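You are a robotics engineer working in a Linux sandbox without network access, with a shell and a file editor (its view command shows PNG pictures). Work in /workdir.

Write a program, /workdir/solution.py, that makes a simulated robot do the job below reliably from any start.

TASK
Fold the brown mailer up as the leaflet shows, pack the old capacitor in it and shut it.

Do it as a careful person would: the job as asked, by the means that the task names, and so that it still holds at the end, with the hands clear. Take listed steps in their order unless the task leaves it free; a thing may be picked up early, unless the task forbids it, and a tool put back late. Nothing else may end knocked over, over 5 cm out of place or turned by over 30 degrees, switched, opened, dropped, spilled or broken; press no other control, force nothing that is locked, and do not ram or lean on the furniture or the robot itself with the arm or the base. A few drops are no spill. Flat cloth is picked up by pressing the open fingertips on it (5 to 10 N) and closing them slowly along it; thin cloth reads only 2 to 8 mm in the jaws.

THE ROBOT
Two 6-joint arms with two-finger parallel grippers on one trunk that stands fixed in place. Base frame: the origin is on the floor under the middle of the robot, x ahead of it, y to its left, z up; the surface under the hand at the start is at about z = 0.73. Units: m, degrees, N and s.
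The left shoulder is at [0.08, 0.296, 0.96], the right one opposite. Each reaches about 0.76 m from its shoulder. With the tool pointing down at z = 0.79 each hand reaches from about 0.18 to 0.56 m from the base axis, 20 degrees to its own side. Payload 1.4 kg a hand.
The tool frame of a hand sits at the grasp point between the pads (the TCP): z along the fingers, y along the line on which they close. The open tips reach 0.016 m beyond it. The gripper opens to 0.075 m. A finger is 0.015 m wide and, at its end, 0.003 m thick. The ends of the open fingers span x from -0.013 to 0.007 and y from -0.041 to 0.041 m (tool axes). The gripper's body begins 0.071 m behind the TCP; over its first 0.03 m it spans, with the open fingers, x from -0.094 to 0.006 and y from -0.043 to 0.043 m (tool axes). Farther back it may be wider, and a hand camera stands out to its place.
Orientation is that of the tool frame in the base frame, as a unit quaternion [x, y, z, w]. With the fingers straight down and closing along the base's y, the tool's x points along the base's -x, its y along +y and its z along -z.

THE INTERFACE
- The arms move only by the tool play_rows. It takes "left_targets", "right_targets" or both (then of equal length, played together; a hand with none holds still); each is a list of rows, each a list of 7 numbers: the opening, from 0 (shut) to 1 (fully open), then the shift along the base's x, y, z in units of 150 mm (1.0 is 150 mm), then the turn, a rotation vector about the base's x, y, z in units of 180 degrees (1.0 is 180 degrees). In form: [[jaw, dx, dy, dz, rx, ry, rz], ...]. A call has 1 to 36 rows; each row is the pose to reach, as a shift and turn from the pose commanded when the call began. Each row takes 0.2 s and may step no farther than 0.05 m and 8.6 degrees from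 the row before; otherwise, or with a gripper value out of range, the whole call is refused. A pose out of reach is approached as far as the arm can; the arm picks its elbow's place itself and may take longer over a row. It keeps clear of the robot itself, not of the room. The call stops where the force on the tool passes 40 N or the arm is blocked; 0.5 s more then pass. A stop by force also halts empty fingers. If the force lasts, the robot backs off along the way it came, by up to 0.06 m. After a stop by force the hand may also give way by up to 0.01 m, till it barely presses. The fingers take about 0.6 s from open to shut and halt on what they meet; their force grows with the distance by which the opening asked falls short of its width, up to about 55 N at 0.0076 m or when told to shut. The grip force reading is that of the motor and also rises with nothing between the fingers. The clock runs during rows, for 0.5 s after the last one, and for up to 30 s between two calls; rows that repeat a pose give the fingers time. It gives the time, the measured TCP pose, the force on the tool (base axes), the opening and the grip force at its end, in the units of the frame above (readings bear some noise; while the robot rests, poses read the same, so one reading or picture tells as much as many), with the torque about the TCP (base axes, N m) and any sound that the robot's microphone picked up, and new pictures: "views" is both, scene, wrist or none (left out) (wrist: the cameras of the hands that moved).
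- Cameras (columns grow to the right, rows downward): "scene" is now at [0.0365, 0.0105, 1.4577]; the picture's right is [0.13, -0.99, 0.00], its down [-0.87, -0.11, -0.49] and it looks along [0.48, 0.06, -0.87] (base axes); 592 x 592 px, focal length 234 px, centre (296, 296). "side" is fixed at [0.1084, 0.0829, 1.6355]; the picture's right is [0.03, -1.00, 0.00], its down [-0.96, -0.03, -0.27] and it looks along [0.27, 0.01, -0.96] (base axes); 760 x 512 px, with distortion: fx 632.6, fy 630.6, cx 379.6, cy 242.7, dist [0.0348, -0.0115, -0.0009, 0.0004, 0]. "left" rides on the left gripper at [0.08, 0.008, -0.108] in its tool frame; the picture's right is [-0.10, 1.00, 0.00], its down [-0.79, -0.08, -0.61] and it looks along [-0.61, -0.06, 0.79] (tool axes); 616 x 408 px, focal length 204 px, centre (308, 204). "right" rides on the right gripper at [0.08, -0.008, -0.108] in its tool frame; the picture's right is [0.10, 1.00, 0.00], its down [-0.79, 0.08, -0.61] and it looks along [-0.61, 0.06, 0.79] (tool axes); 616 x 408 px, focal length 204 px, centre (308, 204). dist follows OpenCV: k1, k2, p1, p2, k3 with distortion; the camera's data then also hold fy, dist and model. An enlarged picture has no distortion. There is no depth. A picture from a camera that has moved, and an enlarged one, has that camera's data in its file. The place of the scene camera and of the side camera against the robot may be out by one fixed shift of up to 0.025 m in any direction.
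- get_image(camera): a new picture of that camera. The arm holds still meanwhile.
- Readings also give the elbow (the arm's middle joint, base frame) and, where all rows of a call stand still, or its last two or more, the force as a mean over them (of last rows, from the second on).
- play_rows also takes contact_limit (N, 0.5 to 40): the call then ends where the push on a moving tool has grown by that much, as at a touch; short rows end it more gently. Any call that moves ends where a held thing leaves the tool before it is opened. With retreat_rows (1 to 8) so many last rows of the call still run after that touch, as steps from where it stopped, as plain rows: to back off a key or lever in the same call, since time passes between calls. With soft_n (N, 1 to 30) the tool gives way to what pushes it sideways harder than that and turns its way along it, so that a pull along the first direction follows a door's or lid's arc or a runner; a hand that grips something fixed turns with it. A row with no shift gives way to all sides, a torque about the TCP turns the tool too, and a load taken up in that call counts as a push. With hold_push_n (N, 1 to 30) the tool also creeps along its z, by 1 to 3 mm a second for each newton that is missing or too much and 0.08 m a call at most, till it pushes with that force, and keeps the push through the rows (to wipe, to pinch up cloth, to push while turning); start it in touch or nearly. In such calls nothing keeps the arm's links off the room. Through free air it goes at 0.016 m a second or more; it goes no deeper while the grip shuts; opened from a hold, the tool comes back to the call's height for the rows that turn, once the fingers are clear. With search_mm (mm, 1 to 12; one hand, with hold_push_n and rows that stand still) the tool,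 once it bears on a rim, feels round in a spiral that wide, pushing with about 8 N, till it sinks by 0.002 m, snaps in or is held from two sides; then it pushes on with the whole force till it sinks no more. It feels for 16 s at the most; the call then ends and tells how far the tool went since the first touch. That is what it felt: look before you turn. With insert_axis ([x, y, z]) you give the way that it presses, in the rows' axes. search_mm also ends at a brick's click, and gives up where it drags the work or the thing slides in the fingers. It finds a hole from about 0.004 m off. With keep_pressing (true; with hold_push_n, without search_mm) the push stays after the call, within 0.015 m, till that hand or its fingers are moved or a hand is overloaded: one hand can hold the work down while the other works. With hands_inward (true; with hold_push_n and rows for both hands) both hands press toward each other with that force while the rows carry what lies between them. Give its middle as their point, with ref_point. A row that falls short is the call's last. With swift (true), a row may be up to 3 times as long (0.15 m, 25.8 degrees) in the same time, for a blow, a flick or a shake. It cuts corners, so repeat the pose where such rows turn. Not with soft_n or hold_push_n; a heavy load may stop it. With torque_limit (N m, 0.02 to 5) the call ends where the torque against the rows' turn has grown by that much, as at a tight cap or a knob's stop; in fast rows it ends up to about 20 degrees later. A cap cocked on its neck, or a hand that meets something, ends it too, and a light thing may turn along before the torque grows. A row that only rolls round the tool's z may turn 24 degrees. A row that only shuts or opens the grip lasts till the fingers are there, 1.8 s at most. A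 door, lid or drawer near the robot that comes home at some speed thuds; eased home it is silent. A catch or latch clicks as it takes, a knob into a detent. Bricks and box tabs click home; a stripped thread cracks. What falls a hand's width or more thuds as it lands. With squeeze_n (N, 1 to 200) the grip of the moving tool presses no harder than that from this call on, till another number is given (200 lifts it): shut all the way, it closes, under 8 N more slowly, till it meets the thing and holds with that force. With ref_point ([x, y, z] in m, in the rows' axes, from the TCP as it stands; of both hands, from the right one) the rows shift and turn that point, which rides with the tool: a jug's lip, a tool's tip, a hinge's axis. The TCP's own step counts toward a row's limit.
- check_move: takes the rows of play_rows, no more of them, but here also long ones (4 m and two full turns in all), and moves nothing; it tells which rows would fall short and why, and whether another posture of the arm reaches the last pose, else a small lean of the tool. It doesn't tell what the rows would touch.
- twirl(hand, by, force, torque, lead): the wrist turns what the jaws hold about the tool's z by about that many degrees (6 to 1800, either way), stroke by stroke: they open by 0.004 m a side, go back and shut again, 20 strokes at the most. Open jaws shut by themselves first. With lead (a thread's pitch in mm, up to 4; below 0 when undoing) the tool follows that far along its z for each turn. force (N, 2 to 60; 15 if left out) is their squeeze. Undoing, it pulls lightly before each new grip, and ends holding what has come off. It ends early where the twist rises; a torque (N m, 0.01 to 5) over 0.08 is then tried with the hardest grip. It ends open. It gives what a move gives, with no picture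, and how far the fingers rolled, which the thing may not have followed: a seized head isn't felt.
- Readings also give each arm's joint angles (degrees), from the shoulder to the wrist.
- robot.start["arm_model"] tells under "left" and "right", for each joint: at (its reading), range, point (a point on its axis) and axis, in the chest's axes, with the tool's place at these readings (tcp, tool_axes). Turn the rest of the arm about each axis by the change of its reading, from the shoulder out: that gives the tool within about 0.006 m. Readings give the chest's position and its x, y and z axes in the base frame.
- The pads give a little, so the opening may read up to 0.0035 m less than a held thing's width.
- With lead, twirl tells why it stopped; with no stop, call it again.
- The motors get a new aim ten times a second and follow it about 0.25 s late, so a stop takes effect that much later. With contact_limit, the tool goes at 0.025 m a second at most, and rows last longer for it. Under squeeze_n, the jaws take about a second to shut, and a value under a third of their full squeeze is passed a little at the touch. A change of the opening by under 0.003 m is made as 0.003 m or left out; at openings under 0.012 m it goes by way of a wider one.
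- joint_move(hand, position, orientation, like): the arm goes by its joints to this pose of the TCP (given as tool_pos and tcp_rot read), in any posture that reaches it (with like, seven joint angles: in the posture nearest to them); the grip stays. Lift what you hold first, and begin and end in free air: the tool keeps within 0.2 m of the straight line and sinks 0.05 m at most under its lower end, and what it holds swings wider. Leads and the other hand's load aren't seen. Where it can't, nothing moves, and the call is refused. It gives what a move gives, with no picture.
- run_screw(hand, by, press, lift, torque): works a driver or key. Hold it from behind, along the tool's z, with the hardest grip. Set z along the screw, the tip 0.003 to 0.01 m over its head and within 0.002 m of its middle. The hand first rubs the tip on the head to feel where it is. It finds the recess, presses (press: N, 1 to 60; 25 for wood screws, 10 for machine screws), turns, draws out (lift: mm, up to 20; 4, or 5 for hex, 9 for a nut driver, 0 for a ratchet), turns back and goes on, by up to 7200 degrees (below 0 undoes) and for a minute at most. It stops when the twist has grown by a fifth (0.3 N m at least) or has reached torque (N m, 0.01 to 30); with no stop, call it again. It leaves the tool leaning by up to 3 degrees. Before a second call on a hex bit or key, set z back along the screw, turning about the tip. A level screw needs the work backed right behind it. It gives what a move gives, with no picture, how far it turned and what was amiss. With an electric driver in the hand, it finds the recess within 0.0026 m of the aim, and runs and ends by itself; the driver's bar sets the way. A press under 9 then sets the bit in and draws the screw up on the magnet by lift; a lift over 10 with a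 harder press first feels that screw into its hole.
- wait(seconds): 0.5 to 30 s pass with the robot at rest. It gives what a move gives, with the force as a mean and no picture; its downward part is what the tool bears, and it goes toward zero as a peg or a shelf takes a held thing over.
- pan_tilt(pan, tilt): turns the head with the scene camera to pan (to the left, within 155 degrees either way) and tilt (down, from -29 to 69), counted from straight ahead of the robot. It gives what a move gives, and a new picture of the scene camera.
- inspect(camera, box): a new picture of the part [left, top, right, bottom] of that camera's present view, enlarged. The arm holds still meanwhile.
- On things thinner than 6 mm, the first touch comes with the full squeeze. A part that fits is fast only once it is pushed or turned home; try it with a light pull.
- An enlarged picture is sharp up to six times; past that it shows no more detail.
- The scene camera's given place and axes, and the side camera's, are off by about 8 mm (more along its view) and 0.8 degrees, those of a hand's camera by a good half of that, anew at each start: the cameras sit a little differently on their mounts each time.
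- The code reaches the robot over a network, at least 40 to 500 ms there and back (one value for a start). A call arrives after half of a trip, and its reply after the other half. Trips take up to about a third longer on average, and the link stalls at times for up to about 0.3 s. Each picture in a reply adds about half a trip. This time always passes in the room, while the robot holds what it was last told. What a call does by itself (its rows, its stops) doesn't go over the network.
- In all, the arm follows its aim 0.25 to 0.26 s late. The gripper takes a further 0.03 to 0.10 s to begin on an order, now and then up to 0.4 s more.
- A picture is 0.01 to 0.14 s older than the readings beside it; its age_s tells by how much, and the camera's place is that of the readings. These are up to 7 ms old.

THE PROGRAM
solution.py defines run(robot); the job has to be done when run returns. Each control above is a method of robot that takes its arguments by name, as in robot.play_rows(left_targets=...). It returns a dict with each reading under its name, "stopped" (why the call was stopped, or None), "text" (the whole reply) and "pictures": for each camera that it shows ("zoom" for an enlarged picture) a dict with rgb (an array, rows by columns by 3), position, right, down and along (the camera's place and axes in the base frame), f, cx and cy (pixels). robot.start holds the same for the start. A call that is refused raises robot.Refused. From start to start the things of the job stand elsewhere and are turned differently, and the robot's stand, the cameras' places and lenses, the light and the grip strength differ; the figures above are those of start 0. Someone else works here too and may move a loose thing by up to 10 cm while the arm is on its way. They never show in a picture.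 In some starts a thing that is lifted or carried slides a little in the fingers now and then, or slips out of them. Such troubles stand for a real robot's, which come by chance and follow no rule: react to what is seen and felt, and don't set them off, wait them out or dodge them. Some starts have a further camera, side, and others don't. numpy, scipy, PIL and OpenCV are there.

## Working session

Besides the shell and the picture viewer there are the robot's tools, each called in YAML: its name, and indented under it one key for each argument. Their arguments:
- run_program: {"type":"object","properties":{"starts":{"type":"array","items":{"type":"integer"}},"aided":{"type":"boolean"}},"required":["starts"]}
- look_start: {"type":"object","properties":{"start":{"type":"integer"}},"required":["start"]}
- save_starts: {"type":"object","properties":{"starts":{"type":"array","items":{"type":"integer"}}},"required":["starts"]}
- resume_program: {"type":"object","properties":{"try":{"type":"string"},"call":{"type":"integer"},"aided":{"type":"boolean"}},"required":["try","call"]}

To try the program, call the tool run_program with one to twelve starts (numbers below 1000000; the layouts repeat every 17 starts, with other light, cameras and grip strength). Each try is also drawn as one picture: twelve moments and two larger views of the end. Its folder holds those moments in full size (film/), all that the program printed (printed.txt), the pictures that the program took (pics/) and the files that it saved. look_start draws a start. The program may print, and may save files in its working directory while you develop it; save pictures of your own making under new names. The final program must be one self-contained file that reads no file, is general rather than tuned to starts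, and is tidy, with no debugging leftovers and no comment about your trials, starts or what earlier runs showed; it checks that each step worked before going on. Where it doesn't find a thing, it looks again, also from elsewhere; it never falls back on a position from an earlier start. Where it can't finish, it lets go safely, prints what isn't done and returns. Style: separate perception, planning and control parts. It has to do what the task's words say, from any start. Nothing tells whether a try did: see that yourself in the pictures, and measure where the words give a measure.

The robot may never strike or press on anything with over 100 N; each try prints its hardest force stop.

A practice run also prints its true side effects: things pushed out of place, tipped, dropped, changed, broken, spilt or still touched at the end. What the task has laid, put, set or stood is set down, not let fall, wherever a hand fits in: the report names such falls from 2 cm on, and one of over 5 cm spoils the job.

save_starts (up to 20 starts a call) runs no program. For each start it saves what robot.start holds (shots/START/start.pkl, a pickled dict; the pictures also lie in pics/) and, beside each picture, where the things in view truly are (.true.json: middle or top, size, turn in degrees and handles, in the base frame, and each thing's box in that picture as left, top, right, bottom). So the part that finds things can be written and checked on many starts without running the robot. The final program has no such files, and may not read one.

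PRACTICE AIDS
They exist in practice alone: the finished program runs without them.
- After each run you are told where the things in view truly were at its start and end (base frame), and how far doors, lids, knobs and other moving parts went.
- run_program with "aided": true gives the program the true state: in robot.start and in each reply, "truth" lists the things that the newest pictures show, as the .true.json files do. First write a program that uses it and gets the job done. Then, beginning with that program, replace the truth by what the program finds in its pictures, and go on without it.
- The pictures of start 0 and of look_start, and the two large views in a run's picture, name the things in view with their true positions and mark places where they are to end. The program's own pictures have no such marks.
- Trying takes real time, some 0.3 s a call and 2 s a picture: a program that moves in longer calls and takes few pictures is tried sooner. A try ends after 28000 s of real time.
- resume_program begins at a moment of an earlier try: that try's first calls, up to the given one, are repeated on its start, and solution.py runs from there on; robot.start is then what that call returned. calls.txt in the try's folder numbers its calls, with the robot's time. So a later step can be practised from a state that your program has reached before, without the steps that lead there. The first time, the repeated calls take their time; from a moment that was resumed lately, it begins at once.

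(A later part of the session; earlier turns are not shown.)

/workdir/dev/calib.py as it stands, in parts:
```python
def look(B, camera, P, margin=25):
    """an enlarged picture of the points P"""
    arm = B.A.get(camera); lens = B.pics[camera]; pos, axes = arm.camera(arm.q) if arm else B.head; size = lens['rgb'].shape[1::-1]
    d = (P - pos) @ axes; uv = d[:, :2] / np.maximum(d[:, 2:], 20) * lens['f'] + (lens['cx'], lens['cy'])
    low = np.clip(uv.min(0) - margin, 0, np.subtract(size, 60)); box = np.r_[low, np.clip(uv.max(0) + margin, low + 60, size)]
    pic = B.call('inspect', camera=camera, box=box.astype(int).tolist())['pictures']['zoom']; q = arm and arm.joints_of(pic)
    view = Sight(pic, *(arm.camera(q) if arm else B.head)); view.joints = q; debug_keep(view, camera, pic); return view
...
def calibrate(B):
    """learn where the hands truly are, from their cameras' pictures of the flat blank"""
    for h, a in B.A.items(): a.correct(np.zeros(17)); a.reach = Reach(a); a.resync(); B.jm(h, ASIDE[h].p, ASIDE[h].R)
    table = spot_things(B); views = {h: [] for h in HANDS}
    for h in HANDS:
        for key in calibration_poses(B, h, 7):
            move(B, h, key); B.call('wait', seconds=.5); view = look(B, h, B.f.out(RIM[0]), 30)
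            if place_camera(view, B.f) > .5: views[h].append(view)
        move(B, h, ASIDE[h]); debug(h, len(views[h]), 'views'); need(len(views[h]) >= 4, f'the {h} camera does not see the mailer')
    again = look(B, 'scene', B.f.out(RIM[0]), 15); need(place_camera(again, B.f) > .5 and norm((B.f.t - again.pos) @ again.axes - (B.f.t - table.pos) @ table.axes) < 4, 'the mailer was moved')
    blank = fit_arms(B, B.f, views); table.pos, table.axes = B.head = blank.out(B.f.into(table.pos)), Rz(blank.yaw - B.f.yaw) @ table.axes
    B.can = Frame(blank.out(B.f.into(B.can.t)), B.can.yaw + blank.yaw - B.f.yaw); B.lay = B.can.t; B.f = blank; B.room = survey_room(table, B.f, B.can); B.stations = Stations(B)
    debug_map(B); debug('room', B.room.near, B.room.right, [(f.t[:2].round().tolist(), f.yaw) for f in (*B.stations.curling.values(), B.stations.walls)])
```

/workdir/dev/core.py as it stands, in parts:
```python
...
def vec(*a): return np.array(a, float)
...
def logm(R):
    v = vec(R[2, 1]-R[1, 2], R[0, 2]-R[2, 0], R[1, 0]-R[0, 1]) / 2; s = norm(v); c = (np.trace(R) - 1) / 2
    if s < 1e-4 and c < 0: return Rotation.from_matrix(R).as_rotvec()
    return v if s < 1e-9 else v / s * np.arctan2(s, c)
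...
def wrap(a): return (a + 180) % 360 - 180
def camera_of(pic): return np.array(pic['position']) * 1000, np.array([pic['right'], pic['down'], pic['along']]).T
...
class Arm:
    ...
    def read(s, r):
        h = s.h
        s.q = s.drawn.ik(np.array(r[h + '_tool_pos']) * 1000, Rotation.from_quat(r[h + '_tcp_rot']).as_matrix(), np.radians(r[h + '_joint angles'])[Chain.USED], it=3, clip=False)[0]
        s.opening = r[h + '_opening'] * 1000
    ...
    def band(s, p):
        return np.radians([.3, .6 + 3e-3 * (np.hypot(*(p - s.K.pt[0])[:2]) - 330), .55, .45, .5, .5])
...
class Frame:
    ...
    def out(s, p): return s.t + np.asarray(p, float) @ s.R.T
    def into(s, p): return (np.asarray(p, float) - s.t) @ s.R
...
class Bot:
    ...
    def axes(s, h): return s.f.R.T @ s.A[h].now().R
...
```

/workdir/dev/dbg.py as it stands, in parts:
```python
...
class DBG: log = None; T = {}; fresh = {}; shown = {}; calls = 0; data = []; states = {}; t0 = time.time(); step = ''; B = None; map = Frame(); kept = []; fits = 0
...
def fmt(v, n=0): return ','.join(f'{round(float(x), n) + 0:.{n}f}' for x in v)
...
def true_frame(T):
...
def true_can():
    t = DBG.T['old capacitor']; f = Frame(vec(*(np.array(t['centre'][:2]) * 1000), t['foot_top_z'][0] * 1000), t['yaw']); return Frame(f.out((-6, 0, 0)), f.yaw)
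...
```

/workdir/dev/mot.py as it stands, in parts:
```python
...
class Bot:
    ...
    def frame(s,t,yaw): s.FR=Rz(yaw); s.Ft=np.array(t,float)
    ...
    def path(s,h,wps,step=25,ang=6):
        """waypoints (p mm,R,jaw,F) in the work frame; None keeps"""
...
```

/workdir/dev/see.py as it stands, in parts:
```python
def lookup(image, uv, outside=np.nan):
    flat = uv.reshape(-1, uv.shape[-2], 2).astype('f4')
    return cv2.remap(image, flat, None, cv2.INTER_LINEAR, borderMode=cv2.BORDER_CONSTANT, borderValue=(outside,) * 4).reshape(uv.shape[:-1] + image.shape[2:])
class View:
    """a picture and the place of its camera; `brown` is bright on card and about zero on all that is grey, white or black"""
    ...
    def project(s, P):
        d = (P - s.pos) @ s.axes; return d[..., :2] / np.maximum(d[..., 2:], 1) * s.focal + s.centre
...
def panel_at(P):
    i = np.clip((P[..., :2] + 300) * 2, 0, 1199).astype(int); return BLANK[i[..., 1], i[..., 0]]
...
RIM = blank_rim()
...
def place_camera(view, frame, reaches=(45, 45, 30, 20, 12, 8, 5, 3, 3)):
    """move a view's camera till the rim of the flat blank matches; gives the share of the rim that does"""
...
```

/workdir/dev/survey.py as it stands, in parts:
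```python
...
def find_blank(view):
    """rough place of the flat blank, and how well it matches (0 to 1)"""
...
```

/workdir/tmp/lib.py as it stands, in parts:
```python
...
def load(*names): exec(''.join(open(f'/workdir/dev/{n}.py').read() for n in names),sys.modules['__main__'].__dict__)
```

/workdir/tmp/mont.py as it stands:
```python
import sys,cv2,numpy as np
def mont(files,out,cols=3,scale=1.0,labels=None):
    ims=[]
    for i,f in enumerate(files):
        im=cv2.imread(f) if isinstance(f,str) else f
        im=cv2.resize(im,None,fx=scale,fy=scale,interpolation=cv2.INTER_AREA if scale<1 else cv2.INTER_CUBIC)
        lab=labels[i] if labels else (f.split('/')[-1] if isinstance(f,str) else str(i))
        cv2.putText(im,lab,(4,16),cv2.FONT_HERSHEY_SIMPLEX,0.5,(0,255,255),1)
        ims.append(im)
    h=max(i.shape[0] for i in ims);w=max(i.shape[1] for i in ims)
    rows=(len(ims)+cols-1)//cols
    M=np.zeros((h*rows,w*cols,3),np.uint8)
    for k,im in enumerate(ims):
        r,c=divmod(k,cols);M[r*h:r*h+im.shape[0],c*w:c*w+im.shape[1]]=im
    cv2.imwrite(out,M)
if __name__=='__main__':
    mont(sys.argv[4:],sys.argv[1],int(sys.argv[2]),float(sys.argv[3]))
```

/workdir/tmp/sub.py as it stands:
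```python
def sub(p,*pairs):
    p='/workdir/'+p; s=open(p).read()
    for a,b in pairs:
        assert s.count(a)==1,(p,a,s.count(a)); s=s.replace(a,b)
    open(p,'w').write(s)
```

```bash
cd /workdir && cat dev/see.py | cut -c1-260; cat tmp/dry.py; ls runs/081_start103/pics | grep -v json | sed -n 1,24p | tr '\n' ' '
```

```text
def lookup(image, uv, outside=np.nan):
    flat = uv.reshape(-1, uv.shape[-2], 2).astype('f4')
    return cv2.remap(image, flat, None, cv2.INTER_LINEAR, borderMode=cv2.BORDER_CONSTANT, borderValue=(outside,) * 4).reshape(uv.shape[:-1] + image.shape[2:])
class View:
    """a picture and the place of its camera; `brown` is bright on card and about zero on all that is grey, white or black"""
    def __init__(s, pic, pos, axes):
        s.pos = pos; s.axes = axes; s.focal = pic['f']; s.centre = vec(pic['cx'], pic['cy']) - .5
        s.rgb = cv2.GaussianBlur(pic['rgb'].astype('f4'), (0, 0), .7); small = cv2.resize(s.rgb, None, fx=.125, fy=.125, interpolation=cv2.INTER_AREA).reshape(-1, 3)
        small = small[small[:, 1] > .6 * np.median(small[:, 1])]; s.cast = np.percentile(small[:, 0] / (small[:, 2] + 1), 15)
        s.brown = (s.rgb[..., 0] - s.cast * s.rgb[..., 2]) / np.percentile(small[:, 0], 60)
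    def project(s, P):
        d = (P - s.pos) @ s.axes; return d[..., :2] / np.maximum(d[..., 2:], 1) * s.focal + s.centre
    def scale(s, P): return s.focal / np.maximum((P - s.pos) @ s.axes[:, 2], 1)
    def move(s, x, about):
        Q = expm(x[3:]); s.pos = about + Q @ (s.pos - about) + x[:3]; s.axes = Q @ s.axes
    def flow(s, P, n):
        """how fast a point's image moves along n as the point moves along each axis"""
        d = (P - s.pos) @ s.axes; z = np.maximum(d[..., 2:], 1)
        return np.concatenate([n, -(n * d[..., :2]).sum(-1, keepdims=True) / z], -1) @ s.axes.T * s.focal / z
def rim_samples(outline, step):
    """points along an anticlockwise outline, with their tangents"""
    A = np.array(outline, float); P = []; T = []
    for a, b in zip(A, np.roll(A, -1, 0)):
        L = norm(b - a); n = int(round(L / step))
        if L > 5: P += [a + (b - a) * (1 + (L - 2) * (k + .5) / n) / L for k in range(n)]; T += [(b - a) / L] * n
    return np.c_[P, np.zeros(len(P))], np.c_[T, np.zeros(len(P))]
def blank_map():
    """which panel lies where on the flat blank, in squares of 0.5 mm"""
    labels = np.full((1200, 1200), -1, 'i2')
    for i, panel in enumerate(PANELS.values()): cv2.fillPoly(labels, [np.round((np.array(panel[3]) + 300) * 16 - 4).astype('i4')], i, shift=3)
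    return labels
BLANK = blank_map()
def panel_at(P):
    i = np.clip((P[..., :2] + 300) * 2, 0, 1199).astype(int); return BLANK[i[..., 1], i[..., 0]]
SLOTS = [[(sx * 87.2 + a, sy * 28.3 + b) for a, b in ((-2.3, -11.2), (-2.3, 11.2), (2.3, 11.2), (2.3, -11.2))] for sx in (1, -1) for sy in (1, -1)]
def blank_rim():
    P, T = [np.vstack(v) for v in zip(*[rim_samples(outline, 4) for outline in [v[3] for v in PANELS.values()] + SLOTS])]; N = cross(T, UP)
    free = (panel_at(P + 3 * N) < 0) & (panel_at(P + 6 * N) < 0) | (np.arange(len(P)) >= len(P) - 48)
    return P[free] + 3 * UP, T[free], N[free]
RIM = blank_rim()
def peak(g):
    """place and height of each row's maximum"""
    k = np.clip(g.argmax(1), 1, g.shape[1] - 2); i = np.arange(len(g)); a, m, c = g[i, k - 1], g[i, k], g[i, k + 1]
    return k + np.clip((a - c) / np.minimum(a - 2 * m + c, -1e-6) / 2, -.5, .5), np.where(m >= np.maximum(a, c), m, 0)
def across_edge(view, P, T, N):
    """image points of edge samples and the outward normals there"""
    uv = view.project(P); t = view.project(P + T) - uv; n = t[..., ::-1] * (1, -1) / np.maximum(np.linalg.norm(t, axis=-1, keepdims=True), 1e-6)
    return uv, n * np.sign((n * (view.project(P + N) - uv)).sum(-1, keepdims=True))
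def place_camera(view, frame, reaches=(45, 45, 30, 20, 12, 8, 5, 3, 3)):
    """move a view's camera till the rim of the flat blank matches; gives the share of the rim that does"""
    P, T, N = frame.out(RIM[0]), RIM[1] @ frame.R.T, RIM[2] @ frame.R.T
    for reach in reaches:
        uv, n = across_edge(view, P, T, N); way = np.arange(-reach - 1.5, reach + 1.6, .5); b = lookup(view.brown, uv[:, None] + way[:, None] * n[:, None])
        k, height = peak(np.nan_to_num(b[:, :-6] - b[:, 6:]) * np.exp(-(way[3:-3] / reach) ** 2 / 2)); off = k / 2 - reach
        seen = (height > .08) & (lookup(view.rgb[..., 0], (uv + (off[:, None] + 7) * n)[None])[0] > 45)
        g = -view.flow(P, n); J = np.c_[g, cross(P - view.pos, g)]; x = np.zeros(6); prior = (reach / 5 / vec(15, 15, 15, .08, .08, .08)) ** 2
        for spread in (3, 2, 1.5, 1, 1, 1):
            w = seen / (1 + ((off - J @ x) / (spread * max(.5, reach / 8))) ** 2) ** 2; x = np.linalg.solve(J.T * w @ J + np.diag(prior), J.T * w @ off)
        view.move(x, view.pos)
    return (seen & (abs(off - J @ x) < 1.2)).mean()
# dry run of the job against a perfect fake robot: tmp/dry.py start...
from lib import *
import json, io
load(*'core box see survey plan shape crease slide push can ops calib job dbg'.split())
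LAY={0:(.35,.159,-133,.317,-.072),1:(.527,.273,144,.43,-.101),2:(.372,.198,178,.529,-.173)}
class Fake:
    class Refused(Exception): pass
    def __init__(s,st):
        s.start=st; s.K={h:Chain(st,h) for h in HANDS}; s.q={h:np.radians(st[h+'_joint angles'])[Chain.USED] for h in HANDS}; s.t=0; s.w=dict(left=.075,right=.075); s.thing=0
    def rep(s):
        r=dict(text='click',stopped=None,time_s=s.t); s.t+=.7
        for h in HANDS:
            p,R=s.K[h].fk(s.q[h]); r[h+'_tool_pos']=p/1000; r[h+'_tcp_rot']=Rotation.from_matrix(R).as_quat(); r[h+'_joint angles']=np.insert(np.degrees(s.q[h]),2,0); r[h+'_opening']=max(s.w[h],.0518 if h=='right' and ('capac' in DBG.step) else .003); r[h+'_grasp_force']=10
        return r
    def joint_move(s,hand,position,orientation,like):
        s.q[hand]=s.K[hand].ik(np.array(position)*1000,Rotation.from_quat(orientation).as_matrix(),np.radians(like)[Chain.USED])[0]; s.t+=2; return s.rep()
    def play_rows(s,**k):
        for h in HANDS:
            p0,R0=s.K[h].fk(s.q[h])
            for row in k.get(h+'_targets',[]):
                row=np.array(row); s.t+=.2; s.w[h]=row[0]*.075; s.q[h],e=s.K[h].ik(p0+row[1:4]*150,expm(row[4:]*np.pi)@R0,s.q[h])
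                if e>1: debug('LIMIT',h,np.degrees(s.q[h]).round())
        return s.rep()
    def __getattr__(s,n): return lambda **k:s.rep()
def show(*a): pass
def say(*a): pass
def still_inside(B,P): pass
def can_from_hand(B): return B.can
def confirm(B): pass
def sense(B):
    home(B,B.busy); home(B)
    if 'sliding' in DBG.step: B.f=Frame(B.f.t+np.r_[rng.normal(0,6,2),0],B.f.yaw+rng.normal(0,2))
    elif 'ears' in DBG.step or 'sides' in DBG.step or 'upright' in DBG.step: B.f=Frame(B.f.t+np.r_[rng.normal(0,1.5,2),0],B.f.yaw+rng.normal(-.7,1))
    A=B.angles
    if 'packing' in DBG.step: B.can=Frame(B.f.t,B.f.yaw); B.packed=True
    if 'curling' in DBG.step or 'front wall' in DBG.step:
        for flap in list(INNER.values())+[FRONT,TUCK]:
            if flap.creases[-1] in B.loose: A[flap.creases[-1]]-=4*(flap.angle(A)<40)
    if 'the lid' in DBG.step: A['lid']=91
    B.loose=set(); debug(f'   = {fmt(B.f.t[:2])} yaw {B.f.yaw:.1f} can {fmt(B.can.t)}', ' '.join(f'{SHORT[k]}={a:.0f}' for k, a in B.angles.items() if abs(a) > 2))
def calibrate(B):
    for h in HANDS:
        e=rng.normal(0,1,17)*vec(.2,.2,.2,2,1.5,2,0,3,3,.3,.3,3,3,3,.3,.3,.3); e[6]=3.9*e[3]; a=B.A[h]; a.correct(e); a.reach=Reach(a); a.resync(); B.jm(h,ASIDE[h].p,ASIDE[h].R)
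    T={t['name'].replace('brown mailer','').strip():t for f in glob.glob(f'/workdir/shots/{sid}/pics/*.true.json') for t in json.load(open(f))['things']}
    DBG.T.update(T); B.f=true_frame(T); B.can=true_can(); DBG.T.clear()
    pic=B.r.start['pictures']['scene']; V=View(pic,*camera_of(pic)); near,right,leaf=ROOMS[sid]
    B.room=Room(near,right,(AREA.x>leaf)&(AREA.y>-100)); B.stations=Stations(B); debug('room',near,right,[(f.t[:2].round().tolist(), f.yaw) for f in (*B.stations.curling.values(), B.stations.walls)])
    for h in HANDS:
        for key in calibration_poses(B,h,7): move(B,h,key)
        move(B,h,ASIDE[h])
ROOMS=pickle.load(open('/workdir/tmp/rooms.pkl','rb'))
os.chdir('/workdir/tmp')
for sid in map(int,sys.argv[1:]):
    rng=np.random.default_rng(sid); DBG.log=open(f'/workdir/tmp/dry{sid}.txt','w'); DBG.t0=time.time(); DBG.step=''; print(sid,end=' ',flush=True)
    try: run(Fake(pickle.load(open(f'/workdir/shots/{sid}/start.pkl','rb'))))
    except Exception: print(traceback.format_exc()[-900:])
000_left.png 000_right.png 000_scene.png 000_side.png 003_scene.png 004_zoom.png 005_zoom.png 006_zoom.png 007_zoom.png 011_zoom.png 015_zoom.png 019_zoom.png 023_zoom.png 027_zoom.png 031_zoom.png 035_zoom.png 041_zoom.png 045_zoom.png 049_zoom.png 052_zoom.png 057_zoom.png 061_zoom.png 065_zoom.png 070_scene.png 
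```

```bash
cd /workdir && cat tmp/lib.py | cut -c1-200; python3 - <<'E'
import cv2,numpy as np
d='runs/081_start103/pics/'
ims=[cv2.imread(d+f'{n:03d}_zoom.png') for n in (35,41,45,49,52,57,61,65)]
print([i.shape for i in ims])
def fit(i):
    s=min(400/i.shape[1],270/i.shape[0]); j=cv2.resize(i,None,fx=s,fy=s,interpolation=cv2.INTER_AREA); o=np.zeros((270,400,3),'u1'); o[:j.shape[0],:j.shape[1]]=j; return o
cv2.imwrite('tmp/a.png',np.vstack([np.hstack([fit(i) for i in ims[k:k+4]]) for k in (0,4)]))
E
```

```text
import sys,pickle,time,glob,os;sys.path.insert(0,'/workdir/tmp')
from mont import mont
def load(*names): exec(''.join(open(f'/workdir/dev/{n}.py').read() for n in names),sys.modules['__main__'].__dict__)
[(408, 616, 3), (408, 616, 3), (408, 616, 3), (408, 616, 3), (408, 616, 3), (408, 616, 3), (408, 616, 3), (408, 616, 3)]
```

View /workdir/tmp/a.png

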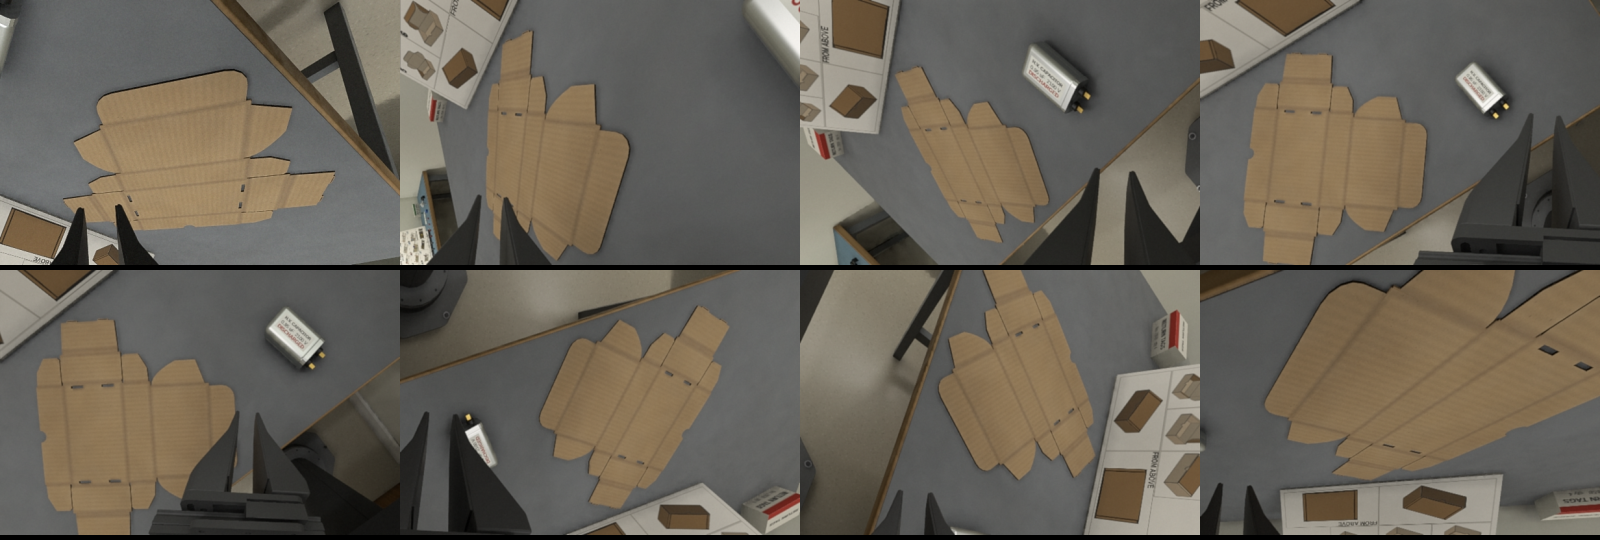

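```bash
cd /workdir/tmp && cat > g1.py <<'E'
from lib import *
import json
load(*'core box see survey plan shape crease slide push can ops calib job dbg'.split())
def pic_of(run,n):
    j=json.load(open(f'/workdir/runs/{run}/pics/{n:03d}_zoom.json')); j['rgb']=cv2.imread(f'/workdir/runs/{run}/pics/{n:03d}_zoom.png')[...,::-1]; return j
E
cat > g2.py <<'E'
exec(open('g1.py').read())
run='081_start103'; p=pic_of(run,4); print({k:v for k,v in p.items() if k!='rgb'})
V=View(p,*camera_of(p)); f,m=find_blank(V); print(f.t,f.yaw,m)
ims=[]
for n in (35,41,45,49,52,57,61,65):
    p=pic_of(run,n); V=View(p,*camera_of(p)); a0=V.axes.copy(); p0=V.pos.copy(); im=p['rgb'][...,::-1].copy()
    for u in V.project(f.out(RIM[0])): cv2.circle(im,tuple(u.astype(int)),1,(0,0,255),-1)
    s=place_camera(V,f); print(n,round(p['f']),round(s,2),(V.pos-p0).round(),np.degrees(logm(V.axes@a0.T)).round(1))
    for u in V.project(f.out(RIM[0])): cv2.circle(im,tuple(u.astype(int)),1,(0,255,0),-1)
    ims.append(cv2.resize(im,(400,265),interpolation=cv2.INTER_AREA))
cv2.imwrite('a.png',np.vstack([np.hstack(ims[k:k+4]) for k in (0,4)]))
E
python3 g2.py
```

```text
{'position': [0.0382, 0.0074, 1.4589], 'right': [0.0885, -0.9961, 0.0], 'down': [-0.8622, -0.0766, -0.5007], 'along': [0.4987, 0.0443, -0.8656], 'f': 350.0, 'cx': 309.7, 'cy': 278.4, 'age_s': 0.031}
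[548. 254. 730.] 144 0.9275076389312744
35 512 0.93 [ 24. -25.  -1.] [-2.   1.3  4.1]
41 342 0.2 [  1.  18. -68.] [-2.1 -2.8 -2. ]
45 451 0.1 [31. 34.  4.] [-1.1 -4.4  3.3]
49 352 0.05 [ 14.   5. -12.] [ 2.4  4.1 -3.4]
52 253 0.1 [-1.  1. 52.] [-2.9  4.6 -6. ]
57 368 0.98 [ 25. -16.   4.] [-3.1  2.6  2.4]
61 386 0.29 [ 15. -42.  83.] [-3.9  8.8  0.7]
65 374 0.69 [ 27. -30. -11.] [-6.5 -0.2  1.4]
```

View /workdir/tmp/a.png

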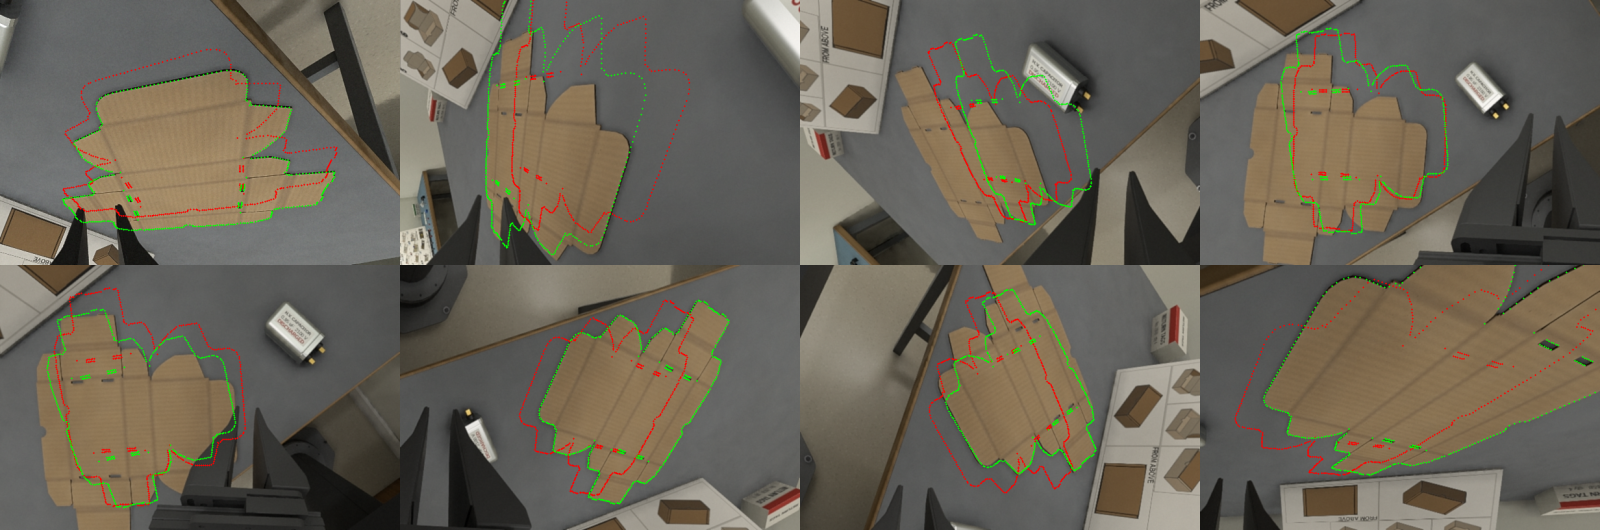

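```bash
cd /workdir && PYTHONPATH=tmp python3 - <<'E'
from sub import sub
sub('dev/see.py',('def place_camera(view, frame, reaches=(45, 45, 30, 20, 12, 8, 5, 3, 3)):',
'''def aim_camera(view, frame):
    """turn a view's camera so that there is card just inside the flat blank's rim and none just outside"""
    P, N = RIM[0][:-48:3], RIM[2][:-48:3]; band = np.stack([P + side * d * N for side in (-1, 1) for d in (6, 16, 26)]); on_card = panel_at(band) >= 0
    weight = np.where(on_card, 1 / on_card.sum(), -1 / (~on_card).sum()).ravel(); rays = (frame.out(band.reshape(-1, 3)) - view.pos) @ view.axes
    turns = Rotation.from_rotvec(list(product(np.arange(-16, 17, 1.6), np.arange(-16, 17, 1.6), range(-9, 10, 3))), degrees=True); d = rays @ turns.as_matrix()
    card = lookup(np.clip(view.brown / .2, 0, 1), d[..., :2] / np.maximum(d[..., 2:], 1) * view.focal + view.centre, .5)
    view.axes = view.axes @ turns[np.argmax(card @ weight - turns.magnitude() / 4)].as_matrix()
def place_camera(view, frame, reaches=(45, 45, 30, 20, 12, 8, 5, 3, 3)):'''))
E
cd tmp; cat > g3.py <<'E'
exec(open('g1.py').read())
tot=Counter()
for run in sorted(os.listdir('/workdir/runs')):
    if run[:3] not in ('078','080','081'): continue
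    ns=sorted(int(os.path.basename(f)[:3]) for f in glob.glob(f'/workdir/runs/{run}/pics/0[0-6]?_zoom.png'))
    p=pic_of(run,ns[0]); f,m=find_blank(View(p,*camera_of(p))); a=[];b=[]
    for n in ns:
        p=pic_of(run,n)
        if p['position'][2]>1.3: continue
        if len(a)==14: break
        V=View(p,*camera_of(p)); a.append(place_camera(V,f)); V=View(p,*camera_of(p)); aim_camera(V,f); b.append(place_camera(V,f))
    a=np.array(a);b=np.array(b); tot['old']+=(a<=.5).sum(); tot['new']+=(b<=.5).sum(); tot['n']+=len(a)
    if (a<=.5).any() or (b<=.5).any(): print(run,(a*100).round().astype(int),(b*100).round().astype(int))
print(tot)
E
time OMP_NUM_THREADS=1 python3 g3.py
```

```text
078_start56 [96 99 92 71 91 79 90 94 85 29 97 92 97 86] [96 99 92 72 91 79 90 94 85 89 97 92 97 86]
080_start69 [95 96 89 94 83 97 87 90 98 98 13 93 10 86] [95 96 89 94 83 97 87 90 98 98 95 93 97 86]
080_start70 [83 88 82 92 88 91 84 96 96 96 89 13 96 98] [83 88 82 92 88 91 84 96 96 96 89 87 96 98]
080_start77 [ 93  98  82  86  71  97  97  74  92 100  86  97  19  98] [ 93  98  82  86  71  97  97  74  92 100  86  97  76  98]
080_start82 [ 15  77  81  78  85  10  16  94 100  81  98  83  81  80] [ 93  77  81  78  85  90  92  94 100  81  98  83  81  80]
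081_start103 [ 97 100  95  98  87  98  93  20  10   5  10  98  29  69] [ 97 100  95  98  87  98  93  84  98  93  81  98  91  69]
081_start111 [86 95 95 81 84 89 89 64 96 98 98 92 11 85] [86 95 95 81 84 89 89 64 96 98 99 92 86 85]
Counter({'n': 504, 'old': np.int64(14), 'new': np.int64(0)})
real	1m22.542s
user	1m7.380s
sys	0m7.742s
```

```bash
cd /workdir && PYTHONPATH=tmp python3 - <<'E'
from sub import sub
sub('dev/calib.py',("view = look(B, h, B.f.out(RIM[0]), 30)\n","view = look(B, h, B.f.out(RIM[0]), 30); aim_camera(view, B.f)\n"))
E
cd tmp; cat > g4.py <<'E'
exec(open('g1.py').read())
ROOMS=pickle.load(open('/workdir/tmp/rooms.pkl','rb'))
for sid in range(17):
    T={t['name'].replace('brown mailer','').strip():t for f in glob.glob(f'/workdir/shots/{sid}/pics/*.true.json') for t in json.load(open(f))['things']}
    DBG.T=T; f=true_frame(T); c=true_can(); P=f.out(RIM[0]); print(sid,fmt(f.t[:2]),round(f.yaw),'bbox',fmt(P.min(0)[:2]),fmt(P.max(0)[:2]),'can',fmt(c.t[:2]),round(c.yaw),'room',ROOMS[sid], [n for n in T if not any(w in n for w in ('wall','ear','lid','tuck','inside','capac')) and n])
import re
R={}
for lg in glob.glob('/workdir/runs/08[01]_*/log.txt'):
    L=[l for l in open(lg) if l.startswith(('slide','   = ','FAILED'))]
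    for i,l in enumerate(L):
        if l.startswith('slide') and L[i+1].startswith('   = '):
            m=re.match(r"slide (front|\('top', -?1\)) (\w+) \[(.*?)\] (-?\d+) (-?1).*to \[(.*?)\] (-?\d+)",l); g=Frame(vec(*map(float,m[6].split()),0),int(m[7]))
            n=re.match(r"   = (-?\d+),(-?\d+) yaw (\S+)",L[i+1]); d=vec(int(n[1]),int(n[2]),0); R.setdefault((m[1],m[2],round(g.yaw/30)*30),[]).append([*(d-g.t)[:2],*g.into(d)[:2],wrap(float(n[3])-g.yaw)])
for k,v in sorted(R.items()): print(k,len(v),np.mean(v,0),np.std(v,0))
E
python3 g4.py; cat ../dev/survey.py | cut -c1-250
```

```text
0 350,159 -133 bbox 178,-64 579,337 can 321,-67 -130 room (np.int64(192), np.int64(-398), np.int64(622)) []
1 527,273 144 bbox 318,29 718,428 can 436,-100 -170 room (np.int64(300), np.int64(-346), np.int64(730)) []
2 372,198 178 bbox 167,-59 577,305 can 534,-170 -155 room (np.int64(200), np.int64(-446), np.int64(630)) []
3 392,292 -158 bbox 188,34 595,430 can 350,-86 35 room (np.int64(252), np.int64(-346), np.int64(682)) []
4 404,347 -131 bbox 236,129 637,529 can 526,34 -68 room (np.int64(252), np.int64(-298), np.int64(682)) []
5 504,256 -103 bbox 379,49 765,463 can 437,8 -22 room (np.int64(304), np.int64(-298), np.int64(734)) []
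6 433,170 -62 bbox 288,-29 687,369 can 561,-153 -155 room (np.int64(300), np.int64(-398), np.int64(730)) []
7 364,199 -79 bbox 242,-8 625,406 can 356,-81 -156 room (np.int64(200), np.int64(-398), np.int64(630)) []
8 457,95 -52 bbox 296,-92 696,307 can 419,-220 -31 room (np.int64(252), -398, np.int64(682)) []
9 425,99 -16 bbox 219,-30 631,360 can 398,-162 105 room (np.int64(200), np.int64(-398), np.int64(630)) []
10 465,164 -117 bbox 321,-36 719,363 can 475,-140 -58 room (np.int64(304), np.int64(-346), np.int64(734)) []
11 443,49 -59 bbox 296,-147 693,251 can 439,-313 135 room (np.int64(300), -398, np.int64(730)) []
12 408,-46 -96 bbox 294,-252 667,161 can 504,-292 -76 room (np.int64(252), np.int64(-454), np.int64(682)) []
13 447,237 -133 bbox 275,15 677,416 can 567,-79 139 room (np.int64(300), np.int64(-346), np.int64(730)) []
14 375,158 -68 bbox 237,-46 634,362 can 277,-112 -177 room (np.int64(204), -398, np.int64(634)) []
15 375,99 -66 bbox 236,-103 633,302 can 411,-226 -160 room (np.int64(200), np.int64(-450), np.int64(630)) []
16 494,59 62 bbox 241,-140 639,259 can 425,-222 66 room (np.int64(300), -398, np.int64(730)) []
("('top', -1)", 'left', -150) 2 [-16.   -4.   15.9  -4.3  -1.7] [0.  2.  1.  1.7 0.8]
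("('top', -1)", 'left', -90) 2 [-5.5 -9.   9.  -5.5 -0.6] [7.5 1.  1.  7.5 1.2]
("('top', 1)", 'left', -90) 2 [  4.   15.5 -15.5   4.    0. ] [0.  0.5 0.5 0.  0. ]
("('top', 1)", 'left', 30) 1 [-7.  -7.  -9.8 -1.4 -1. ] [0. 0. 0. 0. 0.]
("('top', 1)", 'left', 120) 1 [ 5.  -6.  -7.8 -0.9 -1.1] [0. 0. 0. 0. 0.]
("('top', 1)", 'right', -150) 5 [ 9.2 -0.4 -7.9  4.8 -0.5] [4.1 2.1 4.4 1.3 0.3]
("('top', 1)", 'right', -90) 3 [-3.3  9.  -9.  -3.3  0.7] [0.5 1.4 1.4 0.5 0.3]
("('top', 1)", 'right', 210) 1 [ 7.   5.  -8.5 -1.  -1. ] [0. 0. 0. 0. 0.]
('front', 'left', -150) 7 [ 4.1 -4.7 -0.9  6.4 -0.1] [4.7 2.1 3.  3.9 1. ]
('front', 'left', -120) 12 [ 7.8 -3.8 -2.4  8.5  0.2] [2.3 2.9 2.3 2.  0.7]
('front', 'left', -90) 13 [11.8  7.4 -7.7 11.8  0.6] [7.3 5.2 5.  7.2 0.9]
('front', 'left', -60) 1 [ 9.  10.  -7.3 11.3  0.9] [0. 0. 0. 0. 0.]
('front', 'left', 210) 2 [11.5 -7.  -3.9 12.9  0.9] [0.5 2.  0.5 1.7 1. ]
('front', 'left', 270) 2 [  9.   11.5 -11.5   9.    5.5] [3.  1.5 1.5 3.  0.4]
('front', 'right', -150) 9 [  3.4 -16.4   5.   16.1  -1.9] [1.8 2.3 2.  2.1 1.5]
('front', 'right', -120) 1 [ 7.  -1.  -2.6  6.6 -0.6] [0. 0. 0. 0. 0.]
('front', 'right', -90) 17 [-1.5  5.9 -5.9 -1.5 -3.3] [ 7.4  4.1  4.1  7.4 14.8]
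('front', 'right', 210) 2 [  5.5 -18.    3.9  18.4  -1.8] [0.5 3.  1.9 2.4 0.9]
('front', 'right', 270) 3 [-3.   5.  -5.  -3.   0.1] [2.2 2.2 2.2 2.2 0.2]
class Grid:
    """level cells over the table"""
    def __init__(s, low, high, cell):
        s.low = vec(*low); s.cell = cell; s.x, s.y = np.meshgrid(*[np.arange(a, b, cell) for a, b in zip(low, high)], indexing='ij')
    def seen(s, view, image, z=TABLE): return lookup(image, view.project(np.stack([s.x, s.y, z + 0 * s.x], -1)), 0)
    def read(s, image, P):
        i = np.clip(np.round((P[..., :2] - s.low) / s.cell).astype(int), 0, np.array(image.shape) - 1); return image[i[..., 0], i[..., 1]]
    def size(s, mm): n = int(mm / s.cell) | 1; return np.ones((n, n), 'u1')
AREA = Grid((100, -650), (1000, 800), 4)
def find_blank(view):
    """rough place of the flat blank, and how well it matches (0 to 1)"""
    brown = AREA.seen(view, view.brown); card = np.clip(brown / np.percentile(brown, 98) * 2 - .4, 0, 1).astype('f4'); patch = Grid((-300, -300), (301, 301), AREA.cell); best = (-1,)
    card = cv2.copyMakeBorder(card, *[len(patch.x) // 2] * 4, cv2.BORDER_CONSTANT)
    for yaw in range(-180, 180, 3):
        inside = (panel_at(np.stack([patch.x, patch.y, 0 * patch.x], -1) @ Rz(yaw)) >= 0).astype('f4'); ring = cv2.dilate(inside, patch.size(50)) - inside
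        score = cv2.matchTemplate(card, inside / inside.sum() - ring / ring.sum(), cv2.TM_CCORR); i = np.unravel_index(score.argmax(), score.shape)
        best = max(best, (float(score[i]), AREA.x[i], AREA.y[i], yaw))
    return Frame(vec(*best[1:3], TABLE), best[3]), best[0]
def whiteness(view): return np.minimum(view.rgb[..., 0] / view.cast, view.rgb[..., 2])
def find_can(view):
    """the capacitor's can, by its bright top"""
    grid = Grid((130, -520), (700, 450), 2)
    white = grid.seen(view, whiteness(view), TABLE + 31); ground = cv2.medianBlur(white.astype('u1'), 71).astype('f4'); best = (2.5, None)
    for share in (1.25, 1.45, 1.8, 2.4):
        mask = cv2.morphologyEx(((white > share * ground) & (white > 40)).astype('u1'), cv2.MORPH_CLOSE, grid.size(7)); mask = cv2.morphologyEx(mask, cv2.MORPH_OPEN, grid.size(7))
        for outline in cv2.findContours(mask, cv2.RETR_EXTERNAL, cv2.CHAIN_APPROX_NONE)[0]:
            (j, i), size, turn = cv2.minAreaRect(outline); fill = cv2.contourArea(outline) / max(size[0] * size[1], 1); width, length = (np.sort(size) + 1) * grid.cell
            misfit = np.hypot(np.hypot((length - 83) / 7, (width - 45) / 5), (1 - fill) / .15)
            if misfit < best[0]: best = misfit, Frame(vec(*(grid.low + vec(i, j) * grid.cell), TABLE), wrap(90 * (size[0] > size[1]) - turn))
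    return best[1]
def print_lines():
    """the three lines of print on the capacitor's label"""
    label = Grid((-35, -20), (36, 21), 1); lines = (abs(label.x) < 27) & (abs(abs(abs(label.y) - 4.25) - 4.25) < 2.6)
    return cv2.GaussianBlur(lines.astype('f4'), (0, 0), 1.2)
LABEL = print_lines()
def find_label(view, near, reach, turns):
    """the capacitor by the print on its top, at most `reach` from a frame and turned from it by one of the turns; None if it is not there"""
    grid = Grid((-35 - reach, -20 - reach), (36 + reach, 21 + reach), 1); top = np.stack([grid.x, grid.y, 31 + 0 * grid.x], -1); best = (0,); grain = .004 * (grid.x % 2).astype('f4')
    for turn in turns:
        frame = Frame(near.t, near.yaw + turn); light = np.log(lookup(view.rgb[..., 1], view.project(frame.out(top)), 0) + 10)
        ink = np.minimum(cv2.morphologyEx(light, cv2.MORPH_BLACKHAT, grid.size(5)), .3)
        ink -= np.maximum(*[cv2.morphologyEx(ink, cv2.MORPH_OPEN, np.ones(size, 'u1')) for size in ((11, 1), (1, 9))]); score = cv2.matchTemplate(cv2.GaussianBlur(ink, (0, 0), 1.5) + grain, LABEL, cv2.TM_CCOEFF_NORMED)
        i = np.unravel_index(score.argmax(), score.shape); best = max(best, (float(score[i]), *frame.out((i[0] - reach, i[1] - reach, 0)), frame.yaw))
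    DBG.score = best[0]
    return Frame(best[1:4], best[4]) if best[0] > .56 else None
class Room:
    """the table's near and right edges, and what stands at the back of it"""
    def __init__(s, near=200., right=-280., taken=AREA.x > 590):
        s.near = near; s.right = right; s.free = cv2.distanceTransform((~(taken | (AREA.y < right - 140))).astype('u1'), cv2.DIST_L2, 5) * AREA.cell
    def gap(s, P): return AREA.read(s.free, P)
    def on_table(s, P): return np.minimum(P[..., 0] - s.near, P[..., 1] - s.right)
def survey_room(view, blank, can):
    colour = np.log(AREA.seen(view, view.rgb) + 10); cells = np.stack([AREA.x, AREA.y, 0 * AREA.x], -1)
    loose = (cv2.dilate((panel_at(blank.into(cells)) >= 0).astype('u1'), AREA.size(22)) > 0) | (np.linalg.norm(cells[..., :2] - can.t[:2], axis=-1) < 90)
    steps = [abs(np.roll(colour, 1, axis) - np.roll(colour, -1, axis)).max(-1) for axis in (0, 1)]
    def edge(axis, lines, before, least, unseen):
        step = np.ma.median(np.ma.array(steps[axis], mask=loose | ~lines), 1 - axis).filled(0); places = (AREA.x[:, 0], AREA.y[0])[axis]
        return places[(step > least) & (places < before)].max(initial=unseen) - AREA.cell
    near = edge(0, abs(AREA.y - 50) < 280, blank.t[0] - 30, .12, 190); right = edge(1, abs(AREA.x - near - 200) < 170, -150, .06, -450)
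    rough = ((np.hypot(*steps) > .16) & (AREA.x > near + 330) & (AREA.y > right + 25) & ~loose).astype('u1')
    _, blob, stats, _ = cv2.connectedComponentsWithStats(cv2.morphologyEx(rough, cv2.MORPH_CLOSE, AREA.size(30)))
    return Room(near, right, np.maximum.accumulate((blob > 0) & (stats[blob, cv2.CC_STAT_AREA] > 60), 0))
```

```bash
cd /workdir/tmp && cat r0.py | cut -c1-250; cat ../dev/push.py; sed -n 1,75p ../dev/ops.py
```

```text
# offline: restore a state of a run:  B=state('078_start48', t)
from lib import *
load(*'core box see survey plan shape crease slide push can ops calib sense job dbg'.split())
def debug(*a): print(*a)
def state(run,t):
    D=pickle.load(open(f'/workdir/runs/{run}/states.pkl','rb')); S=D['states'][min(D['states'],key=lambda k:abs(k-t))]
    class R: start=D['start']; Refused=Exception
    B=Bot(R); B.pics['scene']=S['scene']; B.head=S['head']; B.room.__dict__.update(S['room']); B.f=Frame(*S['f']); B.can=Frame(*S['can']); B.lay=B.can.t; B.angles=S['angles']; B.packed=S['packed']
    for h,a in B.A.items():
        a.correct(S['errors'][h]); a.reach=Reach(a); a.qc,a.goal,a.slip,k,a.jaw,a.adrift=S['A'][h]; a.key=Key(); a.key.__dict__.update(k)
    A=B.angles; B.angles=dict.fromkeys(CREASES,0.); B.stations=Stations(B); B.angles=A; B.tries=Counter(); B.cleared=B.can; return B
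def aim(cam, lx, ly):
    """hand pointing down, its camera toward azimuth cam, its top leaning by (lx, ly) degrees"""
    return expm(np.radians([-ly, lx, 0])) @ Rz(cam + 180) @ DOWN
def finger_points():
    """edges of the two shut fingers, from the middle of the tip"""
    u = np.arange(0, 60, 1.5); thick = 3 + np.maximum(0.13 * u, 3.5 + 0.43 * (u - 27))
    return np.vstack([np.c_[x + 0 * u, side * thick, -u] for x in (6, -7 - 0.8 * u) for side in (1, -1)])
FINGERS = finger_points()
OUTLINES = {n: np.array(v[3], 'f4') for n, v in PANELS.items()}
def inside(name, P):
    A = OUTLINES[name]; D = np.roll(A, -1, 0) - A; px, py = P[:, :1], P[:, 1:2]
    crossing = (A[:, 1] > py) != (A[:, 1] + D[:, 1] > py)
    return (crossing & (px < A[:, 0] + (py - A[:, 1]) * D[:, 0] / np.where(D[:, 1] == 0, 1, D[:, 1]))).sum(1) % 2 == 1
def touch(angles, name, spot, R, force=0., gap=0., face=1):
    """key at which the shut fingers touch the outside (face -1: the inside) of a panel, their tip over a spot of the flat blank"""
    Q, t = placements(angles)[name]; P = FINGERS @ (Q.T @ R).T + vec(*spot, 0)
    depth = (face * P[inside(name, P), 2]).max(initial=0) + 1.5 + gap
    return Key(t + Q @ vec(*spot, -face * depth), R, 0., face * force * Q[:, 2], TIP, ZERO)
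def blend(knots, t, s=1):
    """aim() between knots (t, cam, lx, ly); s = -1 mirrors it"""
    K = np.array(knots, float); cam, lx, ly = [np.interp(t, K[:, 0], K[:, i]) for i in (1, 2, 3)]
    return aim(90 + s * (cam - 90), s * lx, ly)
def lifted(key, by, along=None):
    """the key without force, drawn back along the fingers or another way"""
    return Key(key.p + by * (-key.R[:, 2] if along is None else along), key.R, key.w, ZERO, key.at, ZERO)
def press_key(spot, R, force):
    """shut fingers pressing on a level spot"""
    return Key(vec(*spot) - UP * (FINGERS @ R.T)[:, 2].min(), R, 0., -force * UP, TIP, ZERO)
class Push:
    """one hand (hold) presses the box on the table, the other goes through the stages; a stage is a list of (key, box angles)"""
    def __init__(s, hand, hold, angles): s.hand = hand; s.other = HANDS[hand == 'left']; s.hold = hold; s.angles = angles; s.stages = {}
    def keys(s, stage=None): return [key for name in ([stage] if stage else s.stages) for key, _ in s.stages[name]]
    def add(s, stage, key, state): s.stages.setdefault(stage, []).append((key, {**s.angles, **state}))
    def touch(s, stage, state, panel, spot, R, force=0., gap=0., back=0., up=0., face=1):
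        key = touch({**s.angles, **state}, panel, spot, R, force, gap, face); key.p = key.p - back * R[:, 2] + up * UP
        key.p[2] = max(key.p[2], 4 - (FINGERS @ R.T)[:, 2].min()); s.add(stage, key, state); return key
def steps(a, b, size): return np.linspace(a, b, int(abs(b - a) / size) + 2)[1:]
def holder(pose, z, force, s=1):
    x, y, *tilt = pose; return press_key((s * x, y, z), blend([(0, *tilt)], 0, s), force)
HAND = {1: 'right', -1: 'left'}
TILTS = {
 'back': dict(x=-8, knots=[(0, 332, 41, 37), (46, 293, 33, 42), (90, 300, 25, 35), (155, 305, 25, 30)], hold=(-135, -20, 311, -16, -48)),
 'back ear': dict(knots=[(0, 230, 32, -24), (90, 269, 29, -43), (150, 255, 24, -50)], hold=(-34, -7, 175, -32, -6)),
 'front ear': dict(knots=[(0, 346, 26, -16), (90, 232, 27, -31), (150, 193, 28, 7)], hold=(-48, 17, 276, -10, -36)),
 'wing': dict(knots=[(0, 0, 50, 0), (90, 0, 50, 0), (150, 0, 50, 0)], hold=(0, 0, 195, -30, -30)),
 'fold tuck': dict(x=35, goal=106, knots=[(0, 76, 20, 0)], hold=(-85, -20, 0, -62, -20)),
 'shut': dict(x=0, flip=-1, knots=[(0, 0, 28, 0)])}
def raise_back(A, T, goal=164):
    """a fingertip under the tuck swings the lid up, slides down it onto the back wall and bends that over"""
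    P = Push('right', holder(T['hold'], 3, 15), A); a = A['back']; rest = sprung(goal)
    def at(stage, t, lid, panel, y, force=0., slide=0., **kw):
        state = {'back': t, 'lid': lid, 'tuck': A['tuck'] + 3.3 * force * (panel == 'tuck')}; k = P.touch(stage, state, panel, (T['x'], y), blend(T['knots'], t), force, **kw)
        k.F = k.F - slide * force * placements({**A, **state})[panel][0][:, 1]; return k
    out = lifted(at('lift', a, A['lid'], 'tuck', 242), 24, Y)
    P.add('in', lifted(out, 60, UP), {}); P.add('in', lifted(out, 8, UP), {}); P.add('in', out, {})
    for t in steps(min(a, 76), 88, 12): at('lift', t, min(14, A['lid'] + t - a), 'tuck', 242, 2.3 * min(1, .5 + (t - a) / 30))
    for t, lid, force in ((74, 10, 1.5), (60, 6, .8), (46, 2, 0)): at('lift', t, lid, 'tuck', 242, force)
    for panel, y, gap in (('tuck', 242, 16), ('tuck', 214, 16), ('lid', 200, 12), ('lid', 195, 0)): at('shift', 46, 2, panel, y, gap=gap)
    for t, lid, y, force, slide in ((60, 6, 195, 1, 0), (74, 10, 195, 2, 0), (88, 9, 165, 3.4, .55), (100, 8, 135, 4, .55), (112, 5, 114, 5.3, .55)): at('push', t, lid, 'lid', y, force, slide)
    for t, y, force, slide in ((124, 99, 7, .55), (140, 97, 9, .2)): at('push', t, 3, 'back', y, force, slide)
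    for t, force in ((152, 12), (160, 16), (goal, 20), (goal, 22)): at('crease', t, min(3, 152 - t), 'back', 97, force)
    for t in steps(goal, rest + 8, 20): at('out', t, 3, 'back', 97, 7 * (t - rest) / (goal - rest))
    at('out', rest, 4, 'back', 96, gap=18); at('out', rest, 4, 'back', 96, gap=25, back=70)
    return P
def fold_ear(A, name, T, goal=152):
    """a fingertip swings an ear round its upright crease"""
    kind, s = name; a = A[name]; rest = sprung(goal) + 3; P = Push(HAND[s], holder(T['hold'], 3, 14, s), A)
    def at(stage, t, load=0., **kw): P.touch(stage, {name: t}, name, (s * 129, 72 if kind == 'back ear' else -72), blend(T['knots'], t, s), 2 * load, **kw)
    at('in', a, gap=12, back=65); at('in', a, gap=12); at('in', a)
    for t in steps(a, goal, 15): at('push', t, min(1, .4 + (t - a) / 40))
    for t in steps(goal, rest, 20): at('out', t, .8 * (t - rest) / (goal - rest))
    at('out', rest, gap=12); at('out', rest, gap=12, back=65)
    return P
class FoldWing(Push):
    """one finger passes behind the lid, the other swings the wing round; then the jaws crease it against the lid"""
    def __init__(s, A, side, T):
        super().__init__(HAND[side], holder(T['hold'], 35, 19, side), A); s.s = side; s.knots = np.array(T['knots'], float); s.start = a = A['wing', side]
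        for gap, back in ((12, 50), (12, 0), (2, 0)): s.add('in', *s.arc(a, gap=gap, back=back))
        for t in steps(a, 90, 15): s.add('swing', *s.arc(t, 3.5))
        for key in s.onward(5): s.add('push', *key)
        for w in (22, 14, 14, 14): s.add('clamp', *s.at(160, 42, -2, w))
        for wing, w in ((155, 22), (145, 29), (135, 35), (122, 41), (105, 46), (90, 50), (88, 58), (88, 70)): s.add('out', *s.at(wing, 42, -3 - (w > 55) * 6, w))
        s.add('out', *s.at(88, 80, -10, 70)); s.add('out', *s.at(88, 100, -10, 70, back=30))
    def at(s, wing, x, depth, w, force=(0, 0), finger=-1, back=0., give=0., height=152):
        """key and state for the front (1) or rear (-1) finger at x and a depth before the lid, which has given way by some degrees"""
        state = {('wing', s.s): wing, 'lid': s.angles['lid'] + give}; Q, t = placements({**s.angles, **state})['lid']
        yaw, lean, twist = [np.interp(wing, s.knots[:, 0], s.knots[:, i]) for i in (1, 2, 3)]; R = Rx(twist) @ Rz(s.s * yaw / 2) @ aim(90 + 90 * s.s, s.s * lean, 0)
        return Key(t + Q @ vec(s.s * x, height, depth) - back * R[:, 2], R, w, Q @ vec(-s.s * force[0], 0, force[1]), (6, -finger * np.sign(R[1, 1]), 16), ZERO), state
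    def arc(s, t, force=0., gap=0., back=0.):
        r, height = np.interp(t, (30, 90), (31, 29)), np.interp(t, (35, 80), (146, 152)); off = 1.5 + gap; F = force * vec(sind(t - 8), cosd(t - 8))
        return s.at(t, 81.7 + r * cosd(t) + off * sind(t), r * sind(t) - off * cosd(t) - 3, 40, F, 1, back, 12 * cosd(t) * (force > 0), height)
    def onward(s, force): return [s.at(wing, x, -4, w, (force, 0)) for wing, x, w in ((110, 72, 35), (128, 60, 33), (140, 48, 31), (142, 42, 30))]
def nudge(A, wall, s=1, goal=85):
    """a fingertip sets a wall just short of upright: the front wall itself, the back wall by a wing of the lid"""
    P = Push(HAND[s], side_hold(s), A); a = A[wall]; face = 1 if a < goal else -1
    panel, spot, force, R = (('wing', s), (s * 108, 166), .7, aim(90 + s * 177, s * 44, -4)) if wall == 'back' else ('front', (s * 62, -94), 1.2, aim(90 + s * 250, s * 32, -18))
    def at(stage, t, force=0., **kw): P.touch(stage, {wall: t}, panel, spot, R, force, face=face, **kw)
    at('in', a, gap=13, back=65); at('in', a, gap=13); at('push', a, gap=3); at('push', goal, force * (face > 0)); at('push', goal, force * (face > 0))
    at('out', goal, gap=15); at('out', goal, gap=15, back=65)
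    return P
def side_hold(s): return holder((-30, -9, 266, -21, -28), 3, 16, s)
def far_hold(A, s):
    if A['outer', -s] < 75: return holder((-116, -12, 270, -20, -27), 3, 16, s)
```

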